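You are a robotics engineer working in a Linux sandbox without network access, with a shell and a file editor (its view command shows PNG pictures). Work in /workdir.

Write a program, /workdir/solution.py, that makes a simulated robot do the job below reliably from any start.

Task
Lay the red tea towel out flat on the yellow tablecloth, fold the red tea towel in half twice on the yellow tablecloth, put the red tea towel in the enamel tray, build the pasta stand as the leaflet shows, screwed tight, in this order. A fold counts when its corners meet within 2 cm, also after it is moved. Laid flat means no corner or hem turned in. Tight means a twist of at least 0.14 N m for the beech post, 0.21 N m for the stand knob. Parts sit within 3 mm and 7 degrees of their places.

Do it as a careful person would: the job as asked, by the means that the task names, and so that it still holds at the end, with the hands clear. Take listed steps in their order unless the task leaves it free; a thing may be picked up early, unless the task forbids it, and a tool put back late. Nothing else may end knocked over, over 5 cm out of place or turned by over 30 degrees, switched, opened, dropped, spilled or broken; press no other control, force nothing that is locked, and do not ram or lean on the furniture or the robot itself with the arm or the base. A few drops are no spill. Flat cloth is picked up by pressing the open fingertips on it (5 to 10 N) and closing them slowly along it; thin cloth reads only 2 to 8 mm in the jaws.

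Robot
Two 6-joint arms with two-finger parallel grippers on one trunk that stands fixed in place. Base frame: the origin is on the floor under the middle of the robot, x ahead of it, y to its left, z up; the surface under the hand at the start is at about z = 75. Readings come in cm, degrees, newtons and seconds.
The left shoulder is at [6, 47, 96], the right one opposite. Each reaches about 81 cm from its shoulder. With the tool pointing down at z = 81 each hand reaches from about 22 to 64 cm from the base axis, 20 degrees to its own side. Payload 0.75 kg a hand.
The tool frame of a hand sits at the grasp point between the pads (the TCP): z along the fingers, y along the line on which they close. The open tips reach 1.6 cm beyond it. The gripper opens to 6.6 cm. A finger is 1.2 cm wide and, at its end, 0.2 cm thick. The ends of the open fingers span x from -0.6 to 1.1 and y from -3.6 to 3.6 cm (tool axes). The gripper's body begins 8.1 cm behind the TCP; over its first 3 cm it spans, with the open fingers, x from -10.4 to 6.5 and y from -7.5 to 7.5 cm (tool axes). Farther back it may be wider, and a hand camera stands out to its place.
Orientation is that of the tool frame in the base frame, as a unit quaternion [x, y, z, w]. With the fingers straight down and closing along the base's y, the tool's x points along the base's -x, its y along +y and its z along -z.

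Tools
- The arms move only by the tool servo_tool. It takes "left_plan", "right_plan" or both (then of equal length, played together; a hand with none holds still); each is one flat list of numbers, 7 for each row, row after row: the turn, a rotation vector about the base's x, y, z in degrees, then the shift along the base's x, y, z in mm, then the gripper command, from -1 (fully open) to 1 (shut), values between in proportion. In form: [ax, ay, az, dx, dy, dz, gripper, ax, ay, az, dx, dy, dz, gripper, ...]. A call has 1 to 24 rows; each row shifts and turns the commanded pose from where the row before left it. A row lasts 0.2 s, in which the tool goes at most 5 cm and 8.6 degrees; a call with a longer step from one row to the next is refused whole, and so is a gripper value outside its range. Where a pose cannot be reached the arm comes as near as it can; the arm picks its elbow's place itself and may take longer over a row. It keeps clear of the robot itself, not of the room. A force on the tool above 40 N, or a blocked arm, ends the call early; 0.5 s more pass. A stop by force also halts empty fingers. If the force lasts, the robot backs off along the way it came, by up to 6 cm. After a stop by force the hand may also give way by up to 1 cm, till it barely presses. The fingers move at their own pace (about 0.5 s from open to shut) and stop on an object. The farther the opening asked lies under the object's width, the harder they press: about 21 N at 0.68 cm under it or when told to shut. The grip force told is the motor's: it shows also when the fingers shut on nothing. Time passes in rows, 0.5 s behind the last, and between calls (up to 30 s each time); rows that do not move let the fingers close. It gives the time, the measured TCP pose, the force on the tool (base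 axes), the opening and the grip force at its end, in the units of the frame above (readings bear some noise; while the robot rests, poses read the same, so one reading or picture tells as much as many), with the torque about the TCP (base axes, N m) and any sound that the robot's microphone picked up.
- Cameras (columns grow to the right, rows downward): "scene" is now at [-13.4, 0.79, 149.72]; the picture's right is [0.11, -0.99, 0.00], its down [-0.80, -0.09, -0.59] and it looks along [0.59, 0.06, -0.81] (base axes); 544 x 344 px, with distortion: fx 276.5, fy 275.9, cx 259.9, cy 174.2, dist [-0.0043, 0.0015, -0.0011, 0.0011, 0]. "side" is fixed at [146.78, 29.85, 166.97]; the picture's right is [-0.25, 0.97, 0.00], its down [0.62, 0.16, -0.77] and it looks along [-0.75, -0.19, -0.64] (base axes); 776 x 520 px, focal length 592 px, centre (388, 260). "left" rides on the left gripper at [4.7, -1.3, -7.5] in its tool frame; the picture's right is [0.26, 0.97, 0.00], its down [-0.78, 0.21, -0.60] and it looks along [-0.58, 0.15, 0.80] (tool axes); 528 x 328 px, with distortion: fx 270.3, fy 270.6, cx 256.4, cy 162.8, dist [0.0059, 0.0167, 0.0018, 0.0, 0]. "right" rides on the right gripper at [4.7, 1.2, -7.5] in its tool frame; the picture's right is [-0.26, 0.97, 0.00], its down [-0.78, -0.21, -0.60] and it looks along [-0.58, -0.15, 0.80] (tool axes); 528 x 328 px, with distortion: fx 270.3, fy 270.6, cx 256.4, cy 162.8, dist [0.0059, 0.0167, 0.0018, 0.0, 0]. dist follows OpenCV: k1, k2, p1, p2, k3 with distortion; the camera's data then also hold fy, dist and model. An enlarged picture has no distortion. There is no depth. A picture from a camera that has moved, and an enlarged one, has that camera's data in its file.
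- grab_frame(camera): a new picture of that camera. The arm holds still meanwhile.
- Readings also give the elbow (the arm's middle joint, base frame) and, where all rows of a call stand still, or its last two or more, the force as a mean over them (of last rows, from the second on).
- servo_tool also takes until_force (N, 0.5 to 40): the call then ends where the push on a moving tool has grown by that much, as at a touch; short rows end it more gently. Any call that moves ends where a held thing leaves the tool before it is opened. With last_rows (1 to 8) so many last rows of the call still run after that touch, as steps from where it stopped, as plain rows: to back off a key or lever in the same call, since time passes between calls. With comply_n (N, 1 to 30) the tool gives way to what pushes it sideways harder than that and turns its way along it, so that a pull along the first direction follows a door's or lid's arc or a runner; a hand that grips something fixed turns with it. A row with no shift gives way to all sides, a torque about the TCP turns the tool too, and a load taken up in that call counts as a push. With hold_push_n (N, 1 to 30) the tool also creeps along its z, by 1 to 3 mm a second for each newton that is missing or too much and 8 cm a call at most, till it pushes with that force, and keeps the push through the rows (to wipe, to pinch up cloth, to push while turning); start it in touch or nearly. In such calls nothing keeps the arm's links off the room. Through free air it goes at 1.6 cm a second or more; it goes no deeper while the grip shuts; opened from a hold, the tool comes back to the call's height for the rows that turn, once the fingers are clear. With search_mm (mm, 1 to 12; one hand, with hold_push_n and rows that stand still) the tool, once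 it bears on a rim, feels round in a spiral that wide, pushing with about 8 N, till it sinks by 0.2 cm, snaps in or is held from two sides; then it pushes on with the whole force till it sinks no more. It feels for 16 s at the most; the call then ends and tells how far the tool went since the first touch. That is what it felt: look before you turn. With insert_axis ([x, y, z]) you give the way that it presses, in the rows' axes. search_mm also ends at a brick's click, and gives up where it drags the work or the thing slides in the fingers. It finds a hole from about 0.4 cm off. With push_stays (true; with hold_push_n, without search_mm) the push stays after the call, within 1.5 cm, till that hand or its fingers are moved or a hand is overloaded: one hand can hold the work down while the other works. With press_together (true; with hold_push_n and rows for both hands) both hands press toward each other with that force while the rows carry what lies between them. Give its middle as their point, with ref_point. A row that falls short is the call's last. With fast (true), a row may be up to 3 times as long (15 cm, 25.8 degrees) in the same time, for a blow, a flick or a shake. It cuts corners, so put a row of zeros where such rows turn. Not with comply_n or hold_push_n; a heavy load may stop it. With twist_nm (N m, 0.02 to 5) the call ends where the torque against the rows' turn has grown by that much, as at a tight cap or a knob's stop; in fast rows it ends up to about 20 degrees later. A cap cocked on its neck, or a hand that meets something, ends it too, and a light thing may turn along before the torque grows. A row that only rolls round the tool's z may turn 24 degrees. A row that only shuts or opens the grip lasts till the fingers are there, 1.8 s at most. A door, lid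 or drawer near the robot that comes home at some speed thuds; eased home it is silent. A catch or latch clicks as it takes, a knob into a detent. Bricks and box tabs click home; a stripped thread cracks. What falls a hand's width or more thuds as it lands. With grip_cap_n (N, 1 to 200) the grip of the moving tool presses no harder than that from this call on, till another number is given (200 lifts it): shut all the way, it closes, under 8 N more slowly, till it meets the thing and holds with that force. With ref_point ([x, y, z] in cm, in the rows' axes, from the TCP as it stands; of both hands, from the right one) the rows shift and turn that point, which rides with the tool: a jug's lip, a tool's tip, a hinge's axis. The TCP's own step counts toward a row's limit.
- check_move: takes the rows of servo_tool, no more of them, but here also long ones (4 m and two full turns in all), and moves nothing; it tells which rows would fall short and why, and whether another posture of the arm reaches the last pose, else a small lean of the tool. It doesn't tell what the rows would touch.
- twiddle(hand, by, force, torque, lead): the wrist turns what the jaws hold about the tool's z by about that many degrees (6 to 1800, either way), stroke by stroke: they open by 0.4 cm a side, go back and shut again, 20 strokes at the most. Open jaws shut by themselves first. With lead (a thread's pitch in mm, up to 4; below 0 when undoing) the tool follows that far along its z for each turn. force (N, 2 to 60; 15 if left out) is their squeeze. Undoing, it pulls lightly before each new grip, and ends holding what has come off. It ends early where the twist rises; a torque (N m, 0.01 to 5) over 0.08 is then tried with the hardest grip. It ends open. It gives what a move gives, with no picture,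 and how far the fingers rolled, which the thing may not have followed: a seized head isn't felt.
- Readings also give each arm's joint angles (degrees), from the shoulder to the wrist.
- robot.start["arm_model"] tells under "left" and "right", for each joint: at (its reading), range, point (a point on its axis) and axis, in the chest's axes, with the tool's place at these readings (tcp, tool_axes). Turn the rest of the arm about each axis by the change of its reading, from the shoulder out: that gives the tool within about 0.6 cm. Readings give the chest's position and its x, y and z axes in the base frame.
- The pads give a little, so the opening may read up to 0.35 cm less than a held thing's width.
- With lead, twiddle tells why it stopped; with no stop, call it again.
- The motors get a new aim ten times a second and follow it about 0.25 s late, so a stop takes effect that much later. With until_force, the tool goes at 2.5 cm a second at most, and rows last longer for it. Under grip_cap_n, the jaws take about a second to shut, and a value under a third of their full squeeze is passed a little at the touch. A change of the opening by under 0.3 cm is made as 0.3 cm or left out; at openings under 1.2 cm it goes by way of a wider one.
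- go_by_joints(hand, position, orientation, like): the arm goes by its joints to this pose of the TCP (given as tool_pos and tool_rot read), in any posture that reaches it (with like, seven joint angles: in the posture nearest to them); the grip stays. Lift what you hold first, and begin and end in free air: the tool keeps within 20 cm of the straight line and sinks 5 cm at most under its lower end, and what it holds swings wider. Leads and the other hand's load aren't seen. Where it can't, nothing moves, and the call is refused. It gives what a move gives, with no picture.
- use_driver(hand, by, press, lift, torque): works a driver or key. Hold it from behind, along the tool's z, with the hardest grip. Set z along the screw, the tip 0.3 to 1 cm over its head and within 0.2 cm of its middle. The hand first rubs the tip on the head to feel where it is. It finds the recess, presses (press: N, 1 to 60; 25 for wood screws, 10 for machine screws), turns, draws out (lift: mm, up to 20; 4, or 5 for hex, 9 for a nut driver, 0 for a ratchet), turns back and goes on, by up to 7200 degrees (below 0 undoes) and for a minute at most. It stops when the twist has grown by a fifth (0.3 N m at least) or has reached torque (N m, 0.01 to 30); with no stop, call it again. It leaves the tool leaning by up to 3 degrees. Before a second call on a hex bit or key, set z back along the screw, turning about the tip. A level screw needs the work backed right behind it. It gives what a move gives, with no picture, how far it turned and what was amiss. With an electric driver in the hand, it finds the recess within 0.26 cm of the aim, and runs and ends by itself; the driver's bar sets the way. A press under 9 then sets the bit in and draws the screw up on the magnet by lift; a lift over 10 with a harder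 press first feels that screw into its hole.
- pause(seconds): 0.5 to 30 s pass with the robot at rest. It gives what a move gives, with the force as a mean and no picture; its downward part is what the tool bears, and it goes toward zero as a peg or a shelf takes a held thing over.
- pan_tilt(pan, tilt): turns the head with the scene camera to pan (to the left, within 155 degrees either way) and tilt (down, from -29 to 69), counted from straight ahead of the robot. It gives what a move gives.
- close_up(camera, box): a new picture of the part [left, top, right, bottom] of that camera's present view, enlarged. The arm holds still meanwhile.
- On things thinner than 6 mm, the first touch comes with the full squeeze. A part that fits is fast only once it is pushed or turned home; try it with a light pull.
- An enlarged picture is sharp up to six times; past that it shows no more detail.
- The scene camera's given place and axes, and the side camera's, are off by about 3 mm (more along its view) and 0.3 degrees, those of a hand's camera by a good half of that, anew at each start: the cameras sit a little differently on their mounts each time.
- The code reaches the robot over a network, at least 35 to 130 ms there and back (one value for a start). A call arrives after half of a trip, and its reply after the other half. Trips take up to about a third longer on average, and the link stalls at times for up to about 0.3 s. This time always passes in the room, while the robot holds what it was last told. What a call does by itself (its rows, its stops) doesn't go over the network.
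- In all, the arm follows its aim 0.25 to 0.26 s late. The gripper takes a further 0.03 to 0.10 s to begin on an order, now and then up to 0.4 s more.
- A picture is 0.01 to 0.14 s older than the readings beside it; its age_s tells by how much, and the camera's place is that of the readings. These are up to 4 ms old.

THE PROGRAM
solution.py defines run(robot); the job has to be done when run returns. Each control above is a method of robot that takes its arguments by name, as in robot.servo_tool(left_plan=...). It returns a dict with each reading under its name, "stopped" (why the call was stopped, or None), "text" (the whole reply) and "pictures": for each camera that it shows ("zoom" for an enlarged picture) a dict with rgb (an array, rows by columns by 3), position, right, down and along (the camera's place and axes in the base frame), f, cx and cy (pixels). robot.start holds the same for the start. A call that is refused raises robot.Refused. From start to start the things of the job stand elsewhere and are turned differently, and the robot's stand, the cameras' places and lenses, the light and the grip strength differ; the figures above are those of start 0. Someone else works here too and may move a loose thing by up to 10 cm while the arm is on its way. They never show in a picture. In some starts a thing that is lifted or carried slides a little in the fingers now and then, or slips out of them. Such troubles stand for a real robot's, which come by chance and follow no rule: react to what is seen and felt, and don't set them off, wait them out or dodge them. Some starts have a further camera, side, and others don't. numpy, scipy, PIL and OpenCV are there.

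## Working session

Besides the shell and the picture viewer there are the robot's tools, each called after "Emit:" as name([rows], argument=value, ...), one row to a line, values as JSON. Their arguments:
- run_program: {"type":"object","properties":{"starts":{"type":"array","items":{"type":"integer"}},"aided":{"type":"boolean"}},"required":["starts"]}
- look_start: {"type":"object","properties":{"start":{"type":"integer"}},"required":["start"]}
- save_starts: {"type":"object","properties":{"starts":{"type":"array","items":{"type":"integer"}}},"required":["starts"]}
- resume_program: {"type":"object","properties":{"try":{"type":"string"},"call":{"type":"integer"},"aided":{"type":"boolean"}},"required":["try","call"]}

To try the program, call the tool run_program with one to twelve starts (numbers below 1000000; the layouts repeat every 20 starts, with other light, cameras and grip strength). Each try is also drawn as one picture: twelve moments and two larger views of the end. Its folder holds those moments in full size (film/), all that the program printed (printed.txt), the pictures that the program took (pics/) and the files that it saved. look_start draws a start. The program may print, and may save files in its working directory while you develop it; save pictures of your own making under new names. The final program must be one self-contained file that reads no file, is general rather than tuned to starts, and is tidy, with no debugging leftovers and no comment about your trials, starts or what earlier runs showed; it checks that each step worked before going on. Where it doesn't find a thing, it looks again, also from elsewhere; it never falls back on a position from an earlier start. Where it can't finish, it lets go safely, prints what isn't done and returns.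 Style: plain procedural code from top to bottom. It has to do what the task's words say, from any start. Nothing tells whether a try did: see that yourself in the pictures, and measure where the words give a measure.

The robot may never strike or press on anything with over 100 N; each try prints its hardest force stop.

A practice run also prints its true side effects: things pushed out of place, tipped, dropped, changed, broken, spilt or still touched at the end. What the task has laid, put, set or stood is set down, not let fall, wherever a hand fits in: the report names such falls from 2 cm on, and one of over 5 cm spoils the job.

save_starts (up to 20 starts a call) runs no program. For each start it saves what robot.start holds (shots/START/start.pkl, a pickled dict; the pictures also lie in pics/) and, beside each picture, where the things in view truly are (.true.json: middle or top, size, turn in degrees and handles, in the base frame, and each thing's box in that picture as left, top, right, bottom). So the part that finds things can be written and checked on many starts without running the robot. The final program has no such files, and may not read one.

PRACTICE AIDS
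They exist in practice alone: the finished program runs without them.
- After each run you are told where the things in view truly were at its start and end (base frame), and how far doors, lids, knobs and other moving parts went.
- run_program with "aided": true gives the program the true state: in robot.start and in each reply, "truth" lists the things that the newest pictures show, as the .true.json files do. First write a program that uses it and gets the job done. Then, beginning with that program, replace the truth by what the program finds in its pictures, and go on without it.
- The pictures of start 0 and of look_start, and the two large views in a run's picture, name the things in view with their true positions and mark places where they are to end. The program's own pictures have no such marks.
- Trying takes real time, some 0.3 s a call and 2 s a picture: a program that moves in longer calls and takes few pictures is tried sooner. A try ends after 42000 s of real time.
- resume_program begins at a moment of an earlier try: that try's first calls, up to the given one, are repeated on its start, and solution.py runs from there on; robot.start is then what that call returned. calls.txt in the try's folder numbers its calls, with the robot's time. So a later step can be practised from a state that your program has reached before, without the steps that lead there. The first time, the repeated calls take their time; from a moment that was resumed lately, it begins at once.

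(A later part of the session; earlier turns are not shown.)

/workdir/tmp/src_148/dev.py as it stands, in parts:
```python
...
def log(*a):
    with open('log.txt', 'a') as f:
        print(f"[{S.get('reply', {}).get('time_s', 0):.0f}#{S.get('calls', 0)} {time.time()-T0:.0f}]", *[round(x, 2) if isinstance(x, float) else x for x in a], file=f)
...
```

```bash
cd /workdir && cat src/core.py
```

```text
import cv2
import numpy as np
from scipy import fft
from scipy.optimize import least_squares
from scipy.spatial import ConvexHull
from scipy.spatial.transform import Rotation

# Lengths are in cm and angles in degrees, in the base frame as the scene camera sees it.
HANDS = ("left", "right")
JOINTS = [0, 1, 3, 4, 5, 6]
UP = np.array([0.0, 0.0, 1.0])
ORIGIN = np.zeros(3)
LEVEL = np.eye(3)
TABLE = 75.0
OPEN = 6.6
TIP = 1.6
REACH = 59.5  # from the shoulder to the wrist
PLAY = np.array([0.13, 1.05, 0.36, 0.1, 0.14, 0.12])  # how far each joint trails its aim by friction
SAG = np.array([0, 1.0, 0, 0, 0, 0])  # how far each joint hangs under its aim
STIFFNESS = np.array([3.0, 10.0, 10.0, 0.7, 2.0, 0.7])  # of the joints, in N cm per square degree

S = {}  # what is known of the robot and the things


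class Failed(Exception):
    """A step could not be done."""


def need(done, what):
    if not done:
        raise Failed(what)


def attempt(step, *args, tries=3):
    """Does a step, and begins it again if it fails."""
    for _ in range(tries - 1):
        try:
            return step(*args)
        except Failed as problem:
            print(f"Trying again: {problem}.")
            log('AGAIN', problem)
    return step(*args)


# ---------------------------------------------------------------- geometry

def vec(*a):
    return np.array(a, float)


def unit(v):
    v = np.asarray(v, float)
    return v / (np.linalg.norm(v, axis=-1, keepdims=True) + 1e-12)


def norm(v):
    return float(np.linalg.norm(v))


def rot(v):
    """Rotation matrix of a rotation vector."""
    return cv2.Rodrigues(np.radians(np.asarray(v, float)))[0]


def rotvec(R):
    return Rotation.from_matrix(R).as_rotvec(degrees=True)


def turn_onto(a, b):
    """The smallest rotation that takes the direction a to b."""
    normal = np.cross(unit(a), unit(b))
    return rot(unit(normal) * angle(a, b))


def angle(a, b):
    return float(np.degrees(np.arccos(np.clip(unit(a) @ unit(b), -1, 1))))


def heading(yaw):
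    return vec(np.cos(np.radians(yaw)), np.sin(np.radians(yaw)), 0)


def bearing(v):
    return float(np.degrees(np.arctan2(v[1], v[0])))


def wrap(a, period=360):
    return (a + period / 2) % period - period / 2


def at_height(p, z):
    return vec(p[0], p[1], z)


def apart(a, b):
    """Level distance."""
    return float(np.hypot(a[0] - b[0], a[1] - b[1]))


def tool(yaw, lean=0.0):
    """Fingers down, the hand camera looking toward yaw, the fingers leaning that way by lean."""
    return rot(yaw * UP) @ rot((0, -lean, 0)) @ np.diag([-1.0, 1.0, -1.0])


# ---------------------------------------------------------------- arm model

def forward(hand, q):
    """Tool position, tool axes and Jacobian at the joint angles q, as the motors tell them."""
    m = S["model"][hand]
    R, t = LEVEL, ORIGIN
    axes, points = [], []
    for a, c, d in zip(m["axis"], m["point"], q - m["at"]):
        axes.append(R @ a)
        points.append(R @ c + t)
        turn = rot(a * d)
        R, t = R @ turn, t + R @ (c - turn @ c)
    p, axes = R @ m["tcp"] + t, np.array(axes)
    return p, R @ m["axes"], np.vstack([np.radians(np.cross(axes, p - np.array(points))).T, axes.T])


def actual(hand, q, errors=None):
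    """The same for the real arm: errors holds its joint offsets, its base's shift and tilt, and its sag."""
    e = S["errors"][hand] if errors is None else errors
    upper, fore, wrist = np.sin(np.radians([q[1] + 11, q[1] + q[2], q[1] + q[2] + q[4]]))
    p, R, J = forward(hand, q + e[:6] + vec(0, e[11] * (upper + fore - 1.4) / 2, e[12] * (fore - 1), 0, e[13] * wrist, 0))
    tilt, pivot = rot((e[9], e[10], 0)), S["model"][hand]["point"][1]
    return tilt @ (p - pivot) + pivot + e[6:9], tilt @ R, J


def shoulder(hand):
    return S["model"][hand]["point"][1] + S["errors"][hand][6:9]


def inverse(hand, p, R, q, model=actual, stiff=0.3):
    """Joint angles near q for a tool pose, and whether they reach it."""
    low, high = S["model"][hand]["range"].T
    weight = vec(1, 1, 1, stiff, stiff, stiff)
    q = np.array(q, float)
    for _ in range(40):
        p0, R0, J = model(hand, q)
        e = np.r_[p - p0, rotvec(R @ R0.T)] * weight
        if norm(e) < 0.002:
            break
        J = J * weight[:, None]
        step = np.linalg.solve(J.T @ J + 1e-4 * np.eye(6), J.T @ e)
        q = np.clip(q + step * min(1, 20 / (abs(step).max() + 1e-9)), low + 3, high - 3)
    return q, norm(e) < 0.05


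def posture(hand, p, R):
    """Joint angles with the elbow up and the wrist bent down for a tool pose, or None."""
    m = S["model"][hand]
    way = bearing(p - 20 * R[:, 2] - shoulder(hand))
    base = m["at"][0] + wrap(way - bearing(m["point"][4] - m["point"][1])) * np.sign(m["axis"][0][2])
    seeds = [vec(base, 25, 70, 0, 70, roll) for roll in range(-150, 151, 30)]
    q, reached = inverse(hand, p, R, min(seeds, key=lambda s: norm(rotvec(forward(hand, s)[1] @ R.T))))
    return q if reached and q[2] > 24 and q[4] > 12 and abs(q[3]) < 110 else None


def setup(robot):
    start = robot.start
    S.clear()
    S.update(robot=robot, model={}, errors={}, mount={}, lens={}, q={}, slack={}, grip={}, opening={}, force={}, sights={}, held={},
             built=[], filled=[], strays=set())
    origin, axes = vec(*start["chest position"]), np.array(start["chest axes"], float).T
    for hand in HANDS:
        m = start["arm_model"][hand]
        S["model"][hand] = dict(
            at=vec(*m["at"])[JOINTS], range=np.array(m["range"])[JOINTS],
            point=np.array(m["point"])[JOINTS] @ axes.T + origin, axis=unit(np.array(m["axis"])[JOINTS] @ axes.T),
            tcp=axes @ m["tcp"] + origin, axes=Rotation.from_matrix(axes @ np.array(m["tool_axes"]).T).as_matrix())
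        S["errors"][hand], S["slack"][hand], S["sights"][hand] = np.zeros(14), np.zeros(6), []
        S["grip"][hand] = start[hand + "_opening"]
    note(start)
    S["aim"] = {hand: forward(hand, S["q"][hand])[1] for hand in HANDS}


def note(reply):
    """Keeps the readings of a reply; the joint angles are sharpened by the finer tool readings."""
    for hand in HANDS:
        if hand + "_tool_pos" in reply:
            q = vec(*reply[hand + "_joint angles"])[JOINTS]
            p, R, J = forward(hand, q)
            e = np.r_[reply[hand + "_tool_pos"] - p, rotvec(Rotation.from_quat(reply[hand + "_tool_rot"]).as_matrix() @ R.T)]
            weight = vec(5, 5, 5, 1, 1, 1)
            J = J * weight[:, None]
            S["q"][hand] = q + np.linalg.solve(J.T @ J + np.eye(6), J.T @ (e * weight))
            S["opening"][hand] = reply[hand + "_opening"]
            S["force"][hand] = vec(*reply.get(hand + "_mean force", reply[hand + "_contact_force"]))
            S["reply"] = reply
    return reply


def track(reply, args):
    """Follows how the tools are told to stand; a stop sets the aim of both arms to where they are."""
    for hand in HANDS:
        for turn in np.reshape(args.get(hand + "_plan", []), (-1, 7))[:, :3]:
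            S["aim"][hand] = rot(turn) @ S["aim"][hand]
        if reply.get("stopped"):
            S["aim"][hand], S["slack"][hand] = forward(hand, S["q"][hand])[1], np.zeros(6)
    return reply


def call(name, **args):
    try:
        return track(note(getattr(S["robot"], name)(**args)), args)
    except S["robot"].Refused as problem:
        raise Failed(f"the robot refused a call ({problem})") from problem


def pose(hand):
    return actual(hand, S["q"][hand])[:2]


# ---------------------------------------------------------------- moving

def row(a, b, opening, share=1.0):
    """A row of servo_tool that goes that share of the way from the aim a to the aim b."""
    turn, shift = rotvec(b[1] @ a[1].T), 10 * (b[0] - a[0])
    return [float(v) for v in (*turn * share, *shift * share, np.clip(1 - 2 * opening / OPEN, -1, 1))]


def still(openings):
    """Rows in which only the fingers move."""
    return sum((row((ORIGIN, LEVEL), (ORIGIN, LEVEL), opening) for opening in openings), [])


def go_to(hand, q):
    """Takes the arm to these joint angles by its joints; after this it is known exactly how the tool is aimed."""
    p, R, _ = forward(hand, q - SAG)
    call("go_by_joints", hand=hand, position=p.tolist(), orientation=Rotation.from_matrix(R).as_quat().tolist(), like=np.insert(q, 2, 0).tolist())
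    S["aim"][hand], S["slack"][hand] = R, np.zeros(6)


def follow(ways, openings=None, rest=1, free=True, **options):
    """Takes the arms along ways, {hand: [joint angles, ...]}, in step, leading each joint by its friction.

    With free false, what an arm falls short of its way is remembered as the push that it keeps up.
    """
    S["grip"].update(openings or {})
    targets, runs, plans, size = {}, {}, {hand: [] for hand in ways}, 3 if options.get("fast") else 1
    for hand, way in ways.items():
        q, slack, run = S["q"][hand], S["slack"][hand], np.zeros(6)
        targets[hand] = [q + slack]
        for k, step in enumerate(way):
            slack = np.clip(np.clip(slack, -PLAY, PLAY) + PLAY * (step - q) / 0.03, -PLAY, PLAY)
            targets[hand] += [q + slack] * (k == 0) + [step + slack]
            q, run = step, run * (run * (step - q) >= 0) + step - q
        runs[hand] = run
    aims = {hand: [forward(hand, q) for q in qs] for hand, qs in targets.items()}
    if all(abs(qs[1] - qs[0]).max() < 0.5 for qs in targets.values()):
        aims = {hand: poses[:1] + poses[2:] for hand, poses in aims.items()}
    for k in range(1, min(map(len, aims.values()))):
        whole = [row(poses[k - 1], poses[k], 0) for poses in aims.values()]
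        n = int(max(max(norm(r[:3]) / 8.4, norm(r[3:6]) / 49) for r in whole) / size) + 1
        for hand, poses in aims.items():
            plans[hand] += row(poses[k - 1], poses[k], S["grip"][hand], 1 / n) * n
    plans = {hand + "_plan": rows + still([S["grip"][hand]] * rest) for hand, rows in plans.items()}
    for first in range(0, min(map(len, plans.values())), 24 * 7):
        reply = call("servo_tool", **{name: rows[first:first + 24 * 7] for name, rows in plans.items()}, **options)
        if reply["stopped"]:
            break
    for hand, run in runs.items():
        slack = targets[hand][-1] - S["q"][hand]
        followed = (abs(run) > 0.7) | ((S["q"][hand] - ways[hand][-1] + run) * np.sign(run) > 0.1) & (abs(run) > 0.03)
        if not reply["stopped"]:
            S["slack"][hand] = np.where(followed, PLAY * np.sign(run), np.clip(slack, -PLAY, PLAY)) if free else slack
        if S["q"][hand][2] < 17:  # a straight elbow might go on to bend the wrong way
            log('STRAIGHT', hand, S["q"][hand], ways[hand][-1])
            go_to(hand, ways[hand][-1] + max(32 - ways[hand][-1][2], 0) * vec(0, -0.5, 1, 0, -0.5, 0))
    return reply


def lines(paths, step=3.0):
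    """Joint angles along straight lines from where the tools are through their poses, {hand: [(p, R), ...]}, in step."""
    paths = {hand: [pose(hand), *poses] for hand, poses in paths.items()}
    ways = {hand: [S["q"][hand]] for hand in paths}
    for leg in range(1, min(map(len, paths.values()))):
        legs = {hand: (*path[leg - 1], path[leg][0] - path[leg - 1][0], rotvec(path[leg][1] @ path[leg - 1][1].T)) for hand, path in paths.items()}
        n = int(max(max(norm(by) / step, norm(turn) / min(max(7.5, 1.6 * step), 4 * step)) for _, _, by, turn in legs.values())) + 1
        for hand, (p, R, by, turn) in legs.items():
            for k in range(1, n + 1):
                q, reached = inverse(hand, p + by * k / n, rot(turn * k / n) @ R, ways[hand][-1])
                if not reached and norm(actual(hand, q)[0] - p - by * k / n) > 0.7:
                    raise Failed(f"the {hand} arm does not reach {np.round(p + by).tolist()}")
                ways[hand].append(q)
    return {hand: way[1:] for hand, way in ways.items()}


def carry(paths, step=2.5, least=0.08, **options):
    """Takes what the hands hold along their paths, and tells whether they still hold it."""
    ways = lines(paths, step)
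    for _ in range(4):
        stopped = follow(ways, **options)["stopped"]
        if not stopped or min(S["opening"][hand] for hand in ways) < least:
            break
        done = int(np.argmin(sum(np.linalg.norm(np.array(way) - S["q"][hand], axis=1) for hand, way in ways.items())))
        ways = {hand: way[min(done + 1, len(way) - 1):] for hand, way in ways.items()}
    return min(S["opening"][hand] for hand in ways) >= least


def straight(hand, poses, step=3.0):
    return lines({hand: poses}, step)[hand]


def move(hand, p, R=None, step=3.0, opening=None, **options):
    R = pose(hand)[1] if R is None else R
    return follow({hand: straight(hand, [(np.array(p, float), R)], step)}, None if opening is None else {hand: opening}, **options)


def shift(hand, by, **options):
    return move(hand, pose(hand)[0] + by, **options)


def drawn_in(hand, p, R, spare=1.0):
    """The point p, drawn level toward the shoulder as far as it takes to reach it."""
    arm = p - 20 * R[:, 2] - shoulder(hand)
    room = np.sqrt((REACH - spare) ** 2 - arm[2] ** 2)
    return p - at_height(arm, 0) * max(0, 1 - room / apart(arm, ORIGIN))


def column(hand, q, height, step):
    """Joint angles that take the tool straight up from where it is at q to height."""
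    p, R, _ = actual(hand, q)
    way = [q]
    for z in np.linspace(p[2], height, int(max(height - p[2], 0) / step + 0.9) + 1)[1:]:
        way.append(inverse(hand, drawn_in(hand, at_height(p, z), R), R, way[-1])[0])
    return way


def route(hand, p, R, height, step):
    """Joint angles that take the tool up to height, across by the joints, and down to the pose."""
    goal = posture(hand, np.array(p, float), R)
    if goal is None:
        raise Failed(f"the {hand} arm does not reach {np.round(p).tolist()}")
    way, down = column(hand, S["q"][hand], height, step), column(hand, goal, height, step)[::-1]
    q0, a, b = way[-1], actual(hand, way[-1])[0], actual(hand, down[0])[0]
    n = int(max(1.2 * norm(b - a) / step, abs(down[0] - q0).max() / (2 * step))) + 1
    for k in range(1, n + 1):
        q = q0 + (down[0] - q0) * k / n
        here, axes, _ = actual(hand, q)
        way.append(inverse(hand, at_height(here, max(here[2], a[2] + (b[2] - a[2]) * k / n)), axes, q)[0])
    return way[1:] + down[1:]


def together(ways, openings=None, **options):
    """Follows ways of unequal length."""
    n = max(map(len, ways.values()))
    return follow({hand: way + way[-1:] * (n - len(way)) for hand, way in ways.items()}, openings, **options)


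def travel(goals, height=0.0, step=4.5, opening=None, **options):
    """Takes the tools through free air, at height or above, to their poses, {hand: (p, R)}."""
    openings = None if opening is None else dict.fromkeys(goals, opening)
    reply = together({hand: route(hand, p, R, height, step) for hand, (p, R) in goals.items()}, openings, **options)
    need(not reply["stopped"], "an arm was stopped on its way")


def rise(hands, height, step=4.0, **options):
    return together({hand: column(hand, S["q"][hand], height, step) for hand in hands}, **options)


def settle(hand, p, R, within=0.06, point=ORIGIN, tries=6, along=ORIGIN):
    """Brings the tool, and most exactly its point (tool axes), to the pose against the joints' friction; errors along matter less."""
    scale = LEVEL - 0.75 * np.outer(along, along)
    for _ in range(tries):
        here, axes, J = actual(hand, S["q"][hand])
        off, turned = p + R @ point - here - axes @ point, rotvec(R @ axes.T)
        if norm(scale @ off) < within and norm(turned) < 0.6 + 3 * within:
            return True
        if norm(off) > 0.8 or norm(turned) > 2:
            move(hand, p, R, step=0.8)
            continue
        J = np.vstack([scale @ (J[:3] + np.radians(np.cross(J[3:].T, axes @ point)).T), 0.06 * J[3:]])
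        wanted, best = np.r_[scale @ off, 0.06 * turned], None
        for choice in range(1, 64):
            used = np.array([choice >> j & 1 for j in range(6)], bool)
            step = np.zeros(6)
            step[used] = np.linalg.lstsq(J[:, used], wanted, rcond=None)[0]
            doubt = 0.04 + np.maximum(0.14 - abs(step), 0) + 0.08 * abs(np.sign(step) * PLAY - S["slack"][hand])
            cost = norm(J @ step - wanted) ** 2 + norm(doubt * used * np.linalg.norm(J, axis=0)) ** 2
            if best is None or cost < best[0]:
                best = cost, step
        follow({hand: [S["q"][hand] + best[1]]})
    return False


def reach(goals, within=0.4, step=3.0, **options):
    """Moves straight to the poses, {hand: (p, R)}, and moves on if the soft joints leave a tool short of its pose."""
    for _ in range(3):
        reply = follow(lines({hand: [goal] for hand, goal in goals.items()}, step), **options)
        goals = {hand: goal for hand, goal in goals.items() if norm(pose(hand)[0] - goal[0]) > within}
        if reply["stopped"] or not goals:
            break
    return reply


def pushed(hand, way):
    """Notes that the joints are loaded by a push of the tool along way."""
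    torque = actual(hand, S["q"][hand])[2][:3].T @ unit(way)
    S["slack"][hand] = PLAY * np.clip(torque / 0.1, -1, 1)


def bias(hand, push):
    """Takes the lead out of the joints and sets their aims so that the tool pushes with that force where it is."""
    q = S["q"][hand]
    aim = q + actual(hand, q)[2][:3].T @ push / STIFFNESS
    rows = row(forward(hand, q + S["slack"][hand]), forward(hand, aim), S["grip"][hand])
    if not call("servo_tool", **{hand + "_plan": rows})["stopped"]:
        S["slack"][hand] = aim - S["q"][hand]


def grip(hand, opening, **options):
    """Moves only the fingers, and returns the opening that they reach."""
    S["grip"][hand] = opening
    call("servo_tool", **{hand + "_plan": still([opening] * 2)}, **options)
    return S["opening"][hand]
```

```bash
cd /workdir && cat src/cloth.py; grep -n "^def " src/stand.py src/vision.py src/parts.py | awk -F'def ' '{print $2}' | tr '\n' ' ' | cut -c1-3500; grep -n "building_site" -A22 src/stand.py | sed -n 1,70p
```

```text
# ---------------------------------------------------------------- seeing the towel

AREA, CELL = ((16, 80), (-2, 88)), 0.2
TOWEL, STRIPE = (38.0, 28.0), 3.0
TRAY, RIM = (24.6, 19.1), 2.9


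def disc(radius):
    n = 2 * int(round(radius / CELL)) + 1
    return cv2.getStructuringElement(cv2.MORPH_ELLIPSE, (n, n))


def cells(points):
    """Rows and columns in a map of the area."""
    return (np.asarray(points)[..., :2] - vec(AREA[0][0], AREA[1][0])) / CELL


def places(cells, z=TABLE):
    xy = np.asarray(cells) * CELL + vec(AREA[0][0], AREA[1][0])
    return np.concatenate([xy, np.full_like(xy[..., :1], z)], -1)


def largest(mask):
    """The outline of the largest patch of a map, as rows and columns."""
    outlines = cv2.findContours(mask.astype(np.uint8), cv2.RETR_EXTERNAL, cv2.CHAIN_APPROX_NONE)[0]
    return max(outlines, key=cv2.contourArea)[:, 0, ::-1] if outlines else np.zeros((0, 2), int)


def filled(outline, like):
    return cv2.fillPoly(np.zeros(like.shape[:2], np.uint8), [np.round(outline[:, ::-1]).astype(np.int32)], 1) > 0


def tints(rgb, shown):
    """How much redder, bluer and lighter than the tablecloth each place is."""
    r, g, b = np.log(cv2.GaussianBlur(rgb.astype(np.float32) + 6, (0, 0), 0.7)).transpose(2, 0, 1)
    yellow = shown & (r - g < 0.35) & (g - b > 0.2) & (r > 4.7)
    return [c - np.median(c[yellow if yellow.any() else shown]) for c in (r - g, b - g, r)]


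def table_map(pic, z=TABLE + 0.2):
    """Maps of where the picture shows the towel, the part of it between its red stripes, and the bare tablecloth."""
    rgb, _, shown = top_view(pic, z, CELL, AREA)
    redder, bluer, lighter = tints(rgb, shown)
    red = shown & (redder > 0.3) & (bluer > 0.12) & (lighter > -1.1)
    checks = largest(cv2.morphologyEx(red.astype(np.uint8), cv2.MORPH_CLOSE, disc(1.3)))
    towel = core = np.zeros_like(red)
    if len(checks) > 40:
        core = filled(checks, red)
        near = cv2.dilate(core.astype(np.uint8), disc(1.8)) > 0
        usual = np.median(bluer[core])
        pale = (bluer > 0.55 * usual) & (bluer < usual + 0.09) & (lighter > -0.33)
        towel = filled(largest(cv2.morphologyEx((core | near & pale).astype(np.uint8), cv2.MORPH_OPEN, disc(0.2))), red)
    bare = shown & (abs(redder) < 0.2) & (bluer < 0.13 + 0.25 * np.minimum(lighter, 0))
    return dict(towel=towel, checks=core, bare=bare, shown=shown, tints=(redder, bluer, lighter))


def four_corners(outline):
    """The four points of an outline that span the most of it, counter-clockwise from above."""
    hull = outline[ConvexHull(outline).vertices].astype(float)
    gap = hull[None] - hull[:, None]
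    side = gap[:, :, None, 0] * gap[:, None, :, 1] - gap[:, :, None, 1] * gap[:, None, :, 0]
    a, c = np.unravel_index(np.argmax(side.max(2) - side.min(2)), side.shape[:2])
    return hull[[a, side[a, c].argmin(), c, side[a, c].argmax()]]


def corner_at(outline, guess, a, b):
    """The corner near guess whose edges leave it along a and b, and how much of its tip is missing; or None."""
    near = outline[np.linalg.norm(outline - guess, axis=1) < 10]
    if len(near) < 30:
        return None
    tip, sides = near[np.argmin(near @ (a + b))], []
    for along, inward in ((a, b), (b, a)):
        far, off = (outline - tip) @ along, (outline - tip) @ inward
        on = (far > 3) & (far < 8) & (abs(off) < 3)
        if on.sum() < 12:
            return None
        slope, first = np.polyfit(far[on], off[on], 1)
        sides.append((tip + first * inward, along + slope * inward))
    (p, u), (q, v) = sides
    corner = p + u * np.linalg.lstsq(np.c_[u, -v], q - p, rcond=None)[0][0]
    return corner, np.linalg.norm(near - corner, axis=1).min()


def sharp_corners(outline, corners):
    """The corners of a four-sided outline more exactly, and the most that is missing of their tips."""
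    found = [corner_at(outline, corners[k], unit(corners[k - 1] - corners[k]), unit(corners[k - 3] - corners[k])) or (corners[k], 9.0) for k in range(4)]
    return np.array([p if cut < 2 else corner for (p, cut), corner in zip(found, corners)]), max(cut for _, cut in found)


def sides_of(corners):
    return np.linalg.norm(np.roll(corners, -1, 0) - corners, axis=1)


def edge_at(outline, point, inward):
    """Where the line through point along inward enters the outline."""
    along = ((outline - point) @ inward)[abs((outline - point) @ np.cross(UP, inward)) < 0.8]
    need(len(along), "the towel's edge is not to be seen")
    return point + along.min() * inward


def stripes_at(m, edge, inward, deep):
    """How the towel's stripes lie that deep inside a point of its edge: a complex number that turns once as they shift inward by one."""
    off, red = places(np.argwhere(m["towel"]), edge[2]) - edge, m["tints"][0][m["towel"]]
    weights = np.exp(-np.sum((off - deep * inward) ** 2, 1) / 2.9)
    return np.average((red - np.average(red, weights=weights)) * np.exp(2j * np.pi * (off @ inward) / STRIPE), weights=weights)


def stripes_along(towel, k):
    """The same for the whole edge of the flat towel that begins at its corner k."""
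    a, b = towel["corners"][k:k + 2]
    inward = np.cross(UP, unit(b - a))
    return np.mean([stripes_at(towel["map"], edge_at(towel["outline"], point, inward), inward, 2) for point in np.linspace(a, b, 10)[1:-1]])


def step_in(m, tint, axis, box):
    """Where along that axis within the box a tint rises the most."""
    seen = cv2.erode((m["shown"] & ~m["towel"]).astype(np.uint8), disc(1.0)) > 0
    (top, left), (bottom, right) = cells(box).astype(int)
    steps = (cv2.Sobel(cv2.GaussianBlur(tint, (0, 0), 1.5), -1, axis, 1 - axis) * seen)[top:bottom, left:right]
    return box[0][axis] + CELL * np.argmax(steps.mean(1 - axis))


def free_area(m):
    """Where the table begins along x, and where the board with the stand's parts ends along y."""
    _, bluer, lighter = m["tints"]
    return step_in(m, lighter, 0, ((17, 8), (30, 60))) + 0.3, step_in(m, lighter / 3 - bluer, 1, ((30, -1), (56, 20))) + 0.3


def tray_in(pic):
    """The middle of the tray and the way its length points, found by its blue rim; or None."""
    m = table_map(pic, TABLE + RIM)
    redder, bluer, lighter = m["tints"]
    blue = cv2.morphologyEx(bluer - redder - lighter / 3, cv2.MORPH_TOPHAT, disc(0.8))
    blue = np.minimum(blue, 0.2) * (m["shown"] & ~m["towel"] & (bluer > 0.2) & (cv2.dilate(lighter, disc(0.8)) > -0.6))
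    tries = []
    for yaw in range(-45, 135, 3):
        rim = np.zeros((161, 161), np.float32)
        rim[tuple(np.round(80 + border(ORIGIN, yaw, TRAY, 2)[:, :2] / CELL).astype(int).T)] = 1
        fit = cv2.filter2D(cv2.GaussianBlur(blue, (0, 0), 2), -1, rim, borderType=cv2.BORDER_CONSTANT)
        tries.append((places(cv2.minMaxLoc(fit)[3][::-1]), yaw))
    for blur in (2, 0.6):
        scores = sample(cv2.GaussianBlur(blue, (0, 0), blur), cells([border(*t, TRAY, 2) for t in tries])[..., ::-1]).mean(1)
        best, line = tries[np.argmax(scores)], np.arange(-4, 5) * 0.12
        tries = [(best[0] + vec(x, y, 0), best[1] + 5 * a) for x in line for y in line for a in line]
    log('rim', float(scores.max()))
    return best if scores.max() > 0.09 else None


def rectangle(middle, yaw, size):
    """Corners counter-clockwise from the near right one."""
    return middle + np.array([a * size[0] * heading(yaw) + b * size[1] * heading(yaw + 90) for a, b in ((-1, -1), (1, -1), (1, 1), (-1, 1))]) / 2


def border(middle, yaw, size, gap=0.0):
    """Points along the sides of a rectangle, but not within gap of its corners."""
    corners = rectangle(middle, yaw, size)
    ends = [(a + gap * unit(b - a), b - gap * unit(b - a)) for a, b in zip(corners, np.roll(corners, -1, 0))]
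    return np.vstack([np.linspace(a, b, 14) for a, b in ends])


find(name): spot(hand, name): take(hand, name, grasp, opening, within=0.1, height=11): holds(hand): held_pose(hand): holding_at(hand, p, R): release(hand, by=1.6): set_down(hand, p, R): lay_down(p, R, length): outward(hand, p): leaning(hand, point, R, toward, spare=2.0, grip_point=ORIGIN): fit_held(hand, pics, loose, swings=(0,)): see_held(hand, cameras, loose, swings): line_up(hand, p, axis, within=0.06): roll(hand, by, step=23.5, **options): wind_to(hand, joint): foot(): stand_yaw(): place_stand(p, yaw): fit_stand(pic, height, covers=(), turns=(0,), reach=0.8): need_stand(seen): spot_stand(height): gauge(hand, cameras, point, margin, loose): socket(hole): hanging(hole): note_rods(): see_rods(): building_site(): move_foot(site): fetch_post(): pass_on(name, height, opening): fetch(name): put_on(name): seated(name): mount(name): regrip(name, height, joint): screw(name, height, push): present(hole): rod_tip(mouth, inward): aim_rod(tip, axis, **options): feed_rod(mouth, inward): rod_grasp(p, R, lean=SLANT, back=3.5): take_rod(name): fetch_rod(hole): push_rod_home(hole, out): insert_rod(hole): build_stand(): insert_rods(): prepared(picture): project(pic, points): rays(pic, pixels): on_level(pic, pixels, z): sample(image, pixels): inside(pic, pixels, margin=0): across(axis): drum(a, b, radius, rims=(1, 1), sides=True): ring(centre, axis, radius): octagon(radius, low, high): block(corners): placed(shapes, p, R): hidden(points, eye, shapes): edges(pic, shapes, covers=(), spacing=5): slopes(pic, blur=1.2): edge_strength(pic, pixels, normals, blur=1.2): best_shift(pic, pixels, normals, reach): fit(pics, shapes, p, R, loose, reach, covers=(), frame=LEVEL): finger_edges(opening): finger_bodies(opening): box_corners(xs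, ys, zs): hand_bodies(hand): mount_cameras(start): check_mount(hand, pic): aimed(camera, picture): mounted(pic): other(hand): whole_view(camera): look(camera, points=None, margin=1.0): point_head(pan, tilt): viewpoint(hand, target, yaw, lean, distance, slant=22): park(*hands, height=TABLE + 20): stack(*pieces): lying(yaw): extent(kind, p, R): top_view(pic, z, cell, area): seen_area(pic, z): candidates(pic, kind, count): overlap(kind, a, b): colour(pic, kind, p, R): right_colour(pic, kind, p, R): refine(pics, kind, p, R, reach=0.5, sink=0.0, covers=()): search(pics, kind, count=1, taken=()): shapes_of(name): known_shapes(but=None): kind_of(name): sight(pic, reach): solve_errors(hand): calibrate(hand, views): table_views(): survey(): 
293:def building_site():
294-    """A bare place on the tablecloth where the left hand can work straight down and the right hand reaches the hub."""
295-    bare = table_map(look("scene", box_corners((22, 66), (0, 45), (TABLE,))), TABLE)["bare"].astype(np.uint8)
296-    room = cv2.distanceTransform(cv2.morphologyEx(bare, cv2.MORPH_CLOSE, disc(0.6)), cv2.DIST_L2, 5) * CELL
297-    points = places(np.dstack(np.indices(room.shape)))
298-    cost = np.linalg.norm(points - at_height(shoulder("left") + vec(36, -27, 0), TABLE), axis=-1) + 8 * np.maximum(8.7 - room, 0)
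299-    return points[np.unravel_index(np.argmin(cost), cost.shape)]
300-
301-
302-def move_foot(site):
303-    """Lifts the foot by its stud to the building site; the arm rises only as it draws the load nearer."""
304-    take("left", "foot", lambda p, R: leaning("left", p + 2.35 * UP, tool(outward("left", p)), outward("left", p), 4.5, FINGERTIP), 3)
305-    (p, R), toward = pose("left"), unit(at_height(site - pose("left")[0], 0))
306-    turned = rot(wrap(outward("left", site) - outward("left", p)) * UP) @ R
307-    path = [(p + 1.6 * UP + 0.3 * toward, R), (p + 3 * UP + 3 * toward, R), holding_at("left", site + 3.6 * UP, turned)]
308-    need(carry({"left": path}, 1.3, 0.3), "the foot has slipped")
309-    hs('moved')
310-    set_down("left", site, turned)
311-    p, yaw, share = fit_stand(look("scene", extent("foot", foot(), LEVEL), 3), 2, reach=2)
312-    if share < 0.45 or apart(p, site) > 3:
313-        del S["parts"]["foot"]
314-        raise Failed("the foot is not at its place")
315-    place_stand(p, 0)
--
613:    S["site"] = building_site()
614-    attempt(move_foot, S["site"])
615-    checkpoint('foot')
616-    attempt(mount, "post", tries=4)
617-    checkpoint('post')
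618-    attempt(screw, "post", SEAT["post"] + 19.0, 5)
619-    checkpoint('tight')
620-    release("left")
621-    for name in ("hub", "washer", "knob"):
622-        attempt(mount, name, tries=4)
623-        checkpoint(name)
624-    attempt(screw, "knob", SEAT["knob"] + 3.25, 10)
625-    checkpoint('screwed')
626-    insert_rods()
627-
628-
629-def insert_rods():
630-    if not S["filled"]:
631-        spot_stand(HOLES)
632-        last = outward("right", S["site"]) + 190
633-        place_stand(foot(), last - (last - stand_yaw()) % 45)
634-    for hole in (0, 6, 4, 2, 1, 7, 5, 3):
635-        if hole not in S["filled"]:
```

```bash
cd /workdir; cat > tmp/ov.py <<'E'
import sys,glob,re,os
for run in sys.argv[1:]:
  for d in sorted(glob.glob(f'runs/{run}_*')):
    if not os.path.exists(d+'/log.txt'): continue
    L=[]; 
    for l in open(d+'/log.txt'):
        if 'PASS' in l: break
        L.append(l)
    t=''.join(L)
    def last(seg,which=-1):
        m=re.findall(r'OVERLAP 2 short\s*(\S+) over\s*(\S+) in \[([^]]*)\] side \[([^]]*)\] z \[([^]]*)\] (W\S+)',seg)
        if not m: return '-'
        m=m[which]; f=lambda s:[float(x) for x in s.split()]
        a,b,z=f(m[2]),f(m[3]),f(m[4])
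        return ' '.join('(%4.1f %4.1f %3.1f)'%(a[k]-a[0],b[k]-b[0],z[k]-z[0]) for k in (1,2,3))+' '+m[5]
    a=t.split('checkpoint in')
    if last(a[0])=='-': continue
    print(d.split('start')[1],last(a[0],0),'|',last(a[0]),'|',last(a[1]) if len(a)>1 else '')
E
python3 tmp/ov.py 152 153
```

```text
140 ( 0.3  0.1 0.2) (-0.5  1.3 0.6) ( 1.2 -0.2 1.9) W2.6 | ( 0.3  0.1 0.2) (-0.8  1.4 0.3) ( 0.2  0.2 1.9) W2.2 | ( 0.3  0.4 0.3) (-0.1  2.7 0.3) ( 0.7  1.0 1.0) W2.7
141 ( 0.1  0.5 0.2) (-0.1  0.9 0.7) ( 1.3 -0.8 1.0) W2.3 | ( 0.1  0.4 0.2) (-0.3  1.0 0.5) ( 0.1 -0.2 0.5) W1.2 | ( 0.0  0.7 0.4) ( 0.1  0.9 0.7) ( 0.8 -0.5 1.0) W1.6
142 ( 0.2  0.5 -0.1) ( 0.0  0.3 0.1) ( 1.5 -0.9 -0.2) W1.9 | ( 0.1  0.5 0.0) (-0.1  0.4 0.2) ( 0.5 -0.4 0.1) W1.0 | ( 0.1  0.7 -0.2) ( 0.0  1.3 -0.1) ( 0.7  0.5 -0.1) W1.3
144 ( 0.2  0.3 0.1) (-0.7  0.3 0.4) ( 2.5 -0.4 2.1) W3.7 | ( 0.1  0.4 0.2) (-0.8  0.3 0.4) ( 1.8 -0.2 2.1) W3.1 | ( 0.1  0.7 0.1) (-0.6  1.0 0.1) ( 2.6  0.9 1.9) W3.7
145 ( 0.0 -2.4 -0.1) (-0.2 -2.4 -0.1) ( 0.6  0.3 1.4) W3.3 | ( 0.0 -2.4 0.0) (-0.4 -2.2 -0.1) ( 0.6  0.4 1.3) W3.2 | 
146 ( 0.6 -0.3 -0.2) (-1.3  1.0 0.4) ( 1.2 -0.8 0.3) W3.1 | ( 0.4 -0.7 -0.3) (-2.1  1.0 -1.2) (-0.4 -0.7 1.2) W3.4 | -
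147 ( 0.1  0.4 -0.1) (-0.2  1.0 0.1) ( 1.2 -0.5 -0.3) W2.1 | ( 0.1  0.4 0.0) (-0.2  1.1 0.1) ( 0.3  0.2 0.3) W1.1 | ( 0.1  0.6 -0.1) ( 0.2  1.2 0.0) ( 1.1 -0.1 0.1) W1.6
170 (-0.1 -0.8 0.2) (-0.5 -0.2 0.3) ( 1.6 -1.4 0.3) W2.4 | (-0.1 -0.5 0.2) (-0.6  0.2 0.2) ( 0.2 -0.7 0.7) W1.3 | ( 0.0  0.2 0.2) (-0.3  1.5 0.2) ( 0.5  0.5 0.5) W1.5
171 ( 0.3 -0.4 0.1) (-0.6  1.2 1.5) ( 0.7  0.0 0.5) W2.3 | ( 0.4 -0.4 0.1) (-1.1  0.8 0.4) (-0.4  0.5 0.5) W1.9 | 
180 (-0.2 -0.3 0.2) (-0.6  0.8 0.3) ( 1.4 -0.3 2.2) W2.9 | (-0.2 -0.3 0.2) (-0.6  0.8 0.3) ( 1.3 -0.2 2.2) W2.9 | (-0.2  0.1 0.6) (-0.1  1.4 0.9) ( 1.1  0.6 1.6) W2.1
181 ( 0.1  0.4 0.2) (-0.3  1.2 0.2) ( 1.2  0.0 1.6) W2.4 | ( 0.0  0.5 0.2) (-0.4  1.3 0.2) ( 0.5  0.5 1.7) W1.9 | ( 0.4  0.3 0.2) ( 0.0  1.6 0.3) ( 0.3  0.2 0.7) W1.6
182 ( 0.2 -0.1 0.1) (-0.6  1.1 0.6) ( 0.4 -0.3 0.6) W1.7 | ( 0.2 -0.1 0.1) (-0.6  1.1 0.6) ( 0.4 -0.3 0.6) W1.7 | (-0.1  0.1 0.3) (-0.3  1.3 0.5) ( 0.8  0.1 0.5) W1.6
183 ( 0.2  0.4 0.2) (-0.1  0.9 0.7) ( 1.5 -0.8 1.0) W2.4 | ( 0.2  0.4 0.2) (-0.2  1.0 0.5) ( 0.4 -0.2 1.1) W1.5 | (-0.6 -3.0 3.7) (-0.5 -2.6 3.9) (-0.2 -4.1 3.8) W5.6
185 ( 0.3 -0.5 0.1) (-0.3  0.2 0.1) ( 1.3 -1.1 1.9) W2.8 | ( 0.3 -0.3 0.1) (-0.2 -0.2 0.0) ( 0.8 -1.1 1.8) W2.3 | ( 0.3 -0.4 -0.1) ( 0.2  0.0 0.5) ( 0.5 -2.0 -0.5) W2.2
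186 ( 0.3 -1.7 0.2) (-0.4 -1.0 3.8) ( 0.7  0.7 1.9) W3.9 | ( 0.4 -1.7 0.2) (-0.5 -0.9 3.8) ( 0.7  0.7 1.7) W3.9 | -
188 ( 0.3  0.2 0.2) (-0.5  2.0 1.0) ( 0.4  0.7 0.3) W2.3 | ( 0.3  0.3 0.2) (-0.6  2.0 0.5) (-0.2  1.0 0.4) W2.2 | ( 0.1  0.6 0.1) (-0.5  2.4 0.3) ( 0.5  1.2 0.4) W2.5
189 ( 0.2  0.7 0.2) (-0.5  1.1 0.2) ( 1.5 -0.8 1.5) W3.1 | ( 0.1  0.7 0.2) (-0.7  1.1 0.2) (-0.1 -0.2 0.9) W1.6 | ( 0.3  0.7 0.2) ( 0.0  0.9 0.2) ( 1.4 -0.8 0.8) W2.3
192 ( 0.1  0.7 0.2) ( 8.4  0.5 1.7) ( 8.7 -0.1 1.7) W8.8 | ( 0.1  0.6 0.3) ( 8.2  0.5 1.7) ( 8.8 -0.1 1.7) W9.0 | -
193 ( 0.2  0.5 0.0) (-0.3  1.4 -0.1) ( 1.2 -0.4 -0.1) W2.3 | ( 0.2  0.5 0.0) (-0.3  1.5 0.1) ( 0.3  0.2 0.9) W1.6 | ( 0.0  0.3 0.0) (-0.1  1.9 -0.2) ( 0.5  0.5 0.2) W1.9
197 ( 0.1 -1.2 0.3) (-0.1 -0.6 0.7) ( 2.0 -1.8 1.7) W3.1 | (-0.1 -1.0 0.3) (-0.2 -0.4 0.6) ( 0.8 -1.0 1.4) W1.9 | ( 0.3 -0.4 0.5) ( 0.3  0.3 0.6) ( 1.5 -0.3 0.9) W1.8
```

```bash
cd /workdir && cat > tmp/ov1.py <<'E'
import sys,glob,re,os
for run in sys.argv[1:]:
  for d in sorted(glob.glob(f'runs/{run}_*')):
    if not os.path.exists(d+'/log.txt'): continue
    L=[]; 
    for l in open(d+'/log.txt'):
        if 'PASS' in l: break
        L.append(l)
    t=''.join(L)
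    f=lambda s:[float(x) for x in s.split()]
    def get(seg,n,which=-1):
        m=re.findall(r'OVERLAP %d short\s*(\S+) over\s*(\S+) in \[([^]]*)\] side \[([^]]*)\] z \[([^]]*)\] (W\S+)'%n,seg)
        if not m: return None
        m=m[which]; return f(m[2]),f(m[3]),f(m[4])
    segs=t.split('] EVEN')
    if len(segs)<3: continue
    A,B=get(segs[0],1),get(segs[1],1); C=get(t,2,0); a=t.split('checkpoint in'); D=get(a[1],2) if len(a)>1 else None
    p=lambda X,i,j:'(%4.1f %4.1f %4.1f)'%tuple(x[j]-x[i] for x in X) if X else '-'
    e=re.findall(r'ERR now W\S+ (01\S+) (32\S+)',t.split('checkpoint fold2')[0])
    print(d.split('start')[1],'A',p(A,0,1),'B',p(B,0,1),e[-1] if e else '','| f2 01',p(C,0,1),'32',p(C,3,2),'| in 32',p(D,3,2))
E
python3 tmp/ov1.py 152 153
```

```text
140 A (-0.1  0.0  0.4) B ( 0.5  0.2  0.7) ('01:0.4(0.0,-0.2,-0.3)', '32:0.9(-0.1,0.6,-0.7)') | f2 01 ( 0.3  0.1  0.2) 32 (-1.7  1.5 -1.3) | in 32 (-0.8  1.7 -0.7)
141 A (-0.3 -0.1  0.2) B ( 0.5  0.2  0.6) ('01:0.3(0.2,-0.1,-0.2)', '32:0.8(-0.1,0.5,-0.6)') | f2 01 ( 0.1  0.5  0.2) 32 (-1.4  1.7 -0.3) | in 32 (-0.7  1.4 -0.3)
142 A ( 0.1  0.1  0.1) B ( 0.3 -0.3  0.7) ('01:0.1(-0.1,0.0,-0.1)', '32:0.8(-0.4,0.2,-0.7)') | f2 01 ( 0.2  0.5 -0.1) 32 (-1.5  1.2  0.3) | in 32 (-0.7  0.8  0.0)
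143 A ( 0.0 -0.4  0.3) B ( 0.2  0.3  0.4) ('01:2.1(1.9,0.9,0.3)', '32:0.9(0.5,0.7,-0.4)') | f2 01 - 32 - | in 32 -
144 A (-0.4  0.3  0.1) B ( 0.1  0.4  0.8) ('01:0.6(0.1,0.6,0.1)', '32:0.9(0.3,0.2,-0.8)') | f2 01 ( 0.2  0.3  0.1) 32 (-3.2  0.7 -1.7) | in 32 (-3.2  0.1 -1.8)
145 A (-1.1 -1.3  0.6) B (-3.1  1.8  0.6) ('01:2.0(1.8,-0.3,-0.7)', '32:3.6(3.1,-1.8,-0.6)') | f2 01 ( 0.0 -2.4 -0.1) 32 (-0.8 -2.7 -1.5) | in 32 -
146 A (-0.8  0.4  0.2) B ( 0.7 -0.5  0.5) ('01:0.9(0.0,-0.9,-0.2)', '32:1.0(-0.8,0.4,-0.5)') | f2 01 ( 0.6 -0.3 -0.2) 32 (-2.5  1.8  0.1) | in 32 -
147 A ( 0.2  0.3  0.0) B ( 0.8 -0.3  1.0) ('01:0.3(-0.3,0.0,0.0)', '32:1.4(-0.7,0.6,-1.0)') | f2 01 ( 0.1  0.4 -0.1) 32 (-1.4  1.5  0.4) | in 32 (-0.9  1.3 -0.1)
149 A (-0.3 -0.1  0.2) B ( 0.7 -0.1  0.5) ('01:2.2(2.1,0.4,0.3)', '32:1.1(0.2,1.0,-0.4)') | f2 01 - 32 - | in 32 -
170 A (-1.1 -0.3  0.3) B ( 0.2  0.0  0.7) ('01:1.3(0.8,-1.0,-0.4)', '32:0.7(-0.1,0.2,-0.7)') | f2 01 (-0.1 -0.8  0.2) 32 (-2.1  1.2  0.0) | in 32 (-0.8  1.0 -0.3)
171 A (-1.2  0.7  0.6) B (-0.5  0.7  0.0) ('01:1.5(-0.1,-1.4,-0.6)', '32:0.9(-0.9,0.2,0.0)') | f2 01 ( 0.3 -0.4  0.1) 32 (-1.3  1.2  1.0) | in 32 -
180 A (-0.7 -0.7  0.2) B ( 0.2  0.1  0.7) ('01:0.8(0.8,-0.2,-0.2)', '32:0.7(0.0,0.2,-0.7)') | f2 01 (-0.2 -0.3  0.2) 32 (-2.0  1.1 -1.9) | in 32 (-1.2  0.8 -0.7)
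181 A (-0.5  0.1  0.2) B ( 0.5 -0.3  0.5) ('01:0.5(0.1,-0.5,-0.2)', '32:0.8(-0.5,0.3,-0.5)') | f2 01 ( 0.1  0.4  0.2) 32 (-1.5  1.2 -1.4) | in 32 (-0.3  1.4 -0.4)
182 A (-0.9  0.4  0.2) B ( 0.7 -0.4  0.5) ('01:1.0(0.2,-1.0,-0.2)', '32:0.9(-0.6,0.4,-0.5)') | f2 01 ( 0.2 -0.1  0.1) 32 (-1.0  1.4  0.0) | in 32 (-1.1  1.2  0.0)
183 A (-0.2  0.2  0.3) B ( 0.5  0.0  0.5) ('01:0.4(0.0,-0.2,-0.3)', '32:0.7(-0.2,0.4,-0.5)') | f2 01 ( 0.2  0.4  0.2) 32 (-1.6  1.7 -0.3) | in 32 (-0.3  1.5  0.1)
185 A (-0.8 -0.1  0.2) B ( 0.7  0.7  1.1) ('01:0.8(0.5,-0.6,-0.2)', '32:1.4(0.2,0.9,-1.1)') | f2 01 ( 0.3 -0.5  0.1) 32 (-1.6  1.3 -1.8) | in 32 (-0.3  2.0  1.0)
186 A (-1.2 -0.5  0.7) B (-0.5  0.3  0.8) ('01:1.5(1.0,-0.9,-0.7)', '32:1.0(0.5,-0.3,-0.8)') | f2 01 ( 0.3 -1.7  0.2) 32 (-1.1 -1.7  1.9) | in 32 -
188 A ( 0.3  0.7  0.4) B ( 1.6 -0.1  0.7) ('01:0.9(-0.8,-0.1,-0.5)', '32:1.7(-0.9,1.3,-0.7)') | f2 01 ( 0.3  0.2  0.2) 32 (-0.9  1.3  0.7) | in 32 (-1.0  1.2 -0.1)
189 A ( 0.1 -0.5  0.2) B ( 0.5  0.5  0.6) ('01:0.3(0.2,0.2,-0.2)', '32:0.9(0.1,0.7,-0.6)') | f2 01 ( 0.2  0.7  0.2) 32 (-2.0  1.9 -1.3) | in 32 (-1.4  1.7 -0.6)
192 A ( 0.0 -0.1  0.2) B ( 0.3  0.2  0.6) ('01:0.2(0.1,0.1,-0.2)', '32:0.7(0.0,0.4,-0.6)') | f2 01 ( 0.1  0.7  0.2) 32 (-0.3  0.6  0.0) | in 32 -
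193 A (-0.9  0.3  0.3) B ( 0.4 -0.5  0.6) ('01:0.9(0.1,-0.8,-0.3)', '32:0.9(-0.6,0.1,-0.6)') | f2 01 ( 0.2  0.5  0.0) 32 (-1.5  1.8  0.0) | in 32 (-0.6  1.4 -0.4)
197 A (-1.2 -0.1  0.4) B ( 0.4  0.0  0.7) ('01:1.2(0.6,-0.9,-0.5)', '32:0.8(-0.2,0.4,-0.7)') | f2 01 ( 0.1 -1.2  0.3) 32 (-2.1  1.2 -1.0) | in 32 (-1.2  0.6 -0.3)
```

```bash
cd /workdir && cat tmp/nl.py tmp/vv.py; for s in 180 181 182 183 185 186 188 189 192 193 197; do echo -n "$s: "; awk '/PASS/{exit} /checkpoint in/{f=1} f&&/OVERLAP 2/{print $1}' runs/153_start$s/log.txt | tr '\n' ' '; echo; done; ls runs/153_start181 | head -20; ls runs/153_start181 | grep -E "pic_03[5-9]"
```

```text
# top views with a 5 cm grid: nl.py COLS CELL x0,x1,y0,y1 run:name ...
import sys,pickle,glob,numpy as np,cv2
import os; os.path.exists("/workdir/tmp/m.png") and os.remove("/workdir/tmp/m.png")
ns={};exec(open('/workdir/src/core.py').read()+open('/workdir/src/vision.py').read()+open('/workdir/src/parts.py').read(),ns)
ims=[];cols=int(sys.argv[1]);cell=float(sys.argv[2]);x0,x1,y0,y1=eval(sys.argv[3])
for a in sys.argv[4:]:
    r,n=a.split(':');f=sorted(glob.glob(f'/workdir/runs/{r}*/pic_*{n}.pkl'))[0];p=pickle.load(open(f,'rb'))
    rgb=ns['top_view'](p,75.2,cell,((x0,x1),(y0,y1)))[0]
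    im=np.ascontiguousarray(rgb[::-1,::-1,::-1]).astype(np.uint8);cv2.putText(im,a,(30,14),0,.5,(255,0,0))
    for x in range((x0//5+1)*5,x1,5):
        cv2.putText(im,str(x),(0,int((x1-x)/cell)+4),0,.35,(0,0,0))
        for y in range((y0//5+1)*5,y1,5): cv2.circle(im,(int((y1-y)/cell),int((x1-x)/cell)),1,(255,0,0),-1)
    for y in range((y0//5+1)*5,y1,5): cv2.putText(im,str(y),(int((y1-y)/cell)-6,im.shape[0]-3),0,.35,(0,200,0))
    ims.append(im)
while len(ims)%cols: ims.append(ims[0]*0)
cv2.imwrite('/workdir/tmp/m.png',np.vstack([np.hstack(ims[i:i+cols]) for i in range(0,len(ims),cols)]))
# vv.py COLS W run:pattern ... : raw pictures of several runs
import sys,pickle,glob,numpy as np,cv2,os
os.path.exists("/workdir/tmp/m.png") and os.remove("/workdir/tmp/m.png")
cols,W=int(sys.argv[1]),int(sys.argv[2]);ims=[]
for a in sys.argv[3:]:
    r,n,*sl=a.split(':',2);fs=sorted(glob.glob(f'/workdir/runs/{r}*/pic_*{n}.pkl'))
    for f in eval(f"fs[{sl[0]}]") if sl else fs:
        p=pickle.load(open(f,'rb'));p=p['rgb'] if isinstance(p,dict) else p
        im=cv2.resize(np.ascontiguousarray(p[...,::-1]).astype(np.uint8),(W,int(W*.64)),interpolation=cv2.INTER_AREA);cv2.putText(im,r+' '+os.path.basename(f)[4:-4],(4,14),0,.5,(255,0,0));ims.append(im)
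while len(ims)%cols: ims.append(ims[0]*0)
cv2.imwrite('/workdir/tmp/m.png',np.vstack([np.hstack(ims[i:i+cols]) for i in range(0,len(ims),cols)]))
180: [623#343 [635#351 
181: [652#371 [664#379 
182: [597#339 [609#347 
183: [588#335 [600#343 
185: [699#381 [711#389 
186: 
188: [592#338 [603#346 
189: [762#431 [776#439 
192: 
193: [615#356 [627#364 
197: [658#365 [670#373 
calls.txt
cp_cal.pkl
cp_drawn1.pkl
cp_drawn1b.pkl
cp_drawn2.pkl
cp_drawn2b.pkl
cp_even1.pkl
cp_even1b.pkl
cp_even2.pkl
cp_even2b.pkl
cp_failedb.pkl
cp_flat.pkl
cp_flatb.pkl
cp_fold1.pkl
cp_fold1b.pkl
cp_fold2.pkl
cp_fold2b.pkl
cp_footb.pkl
cp_hubb.pkl
cp_in.pkl
pic_0355_in_s.pkl
pic_0357_scene.pkl
pic_0358_scene.pkl
pic_0359_scene.pkl
pic_0361_scene.pkl
pic_0368_scene.pkl
pic_0369_scene.pkl
pic_0371_left.pkl
pic_0379_left.pkl
pic_0381_scene.pkl
pic_0382_scene.pkl
pic_0383_scene.pkl
pic_0385_scene.pkl
pic_0392_scene.pkl
pic_0393_scene.pkl
pic_0395_scene.pkl
```

```bash
cd /workdir && python3 tmp/vv.py 4 400 153_start180:0351_left 153_start181:0379_left 153_start182:0347_left 153_start183:0343_left 153_start185:0389_left 153_start188:0346_left 153_start189:0439_left 153_start193:0364_left 153_start197:0373_left 153_start192:0311_in_s 153_start186:0331_in_s 153_start181:0355_in_s
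```

```text
(no output)
```

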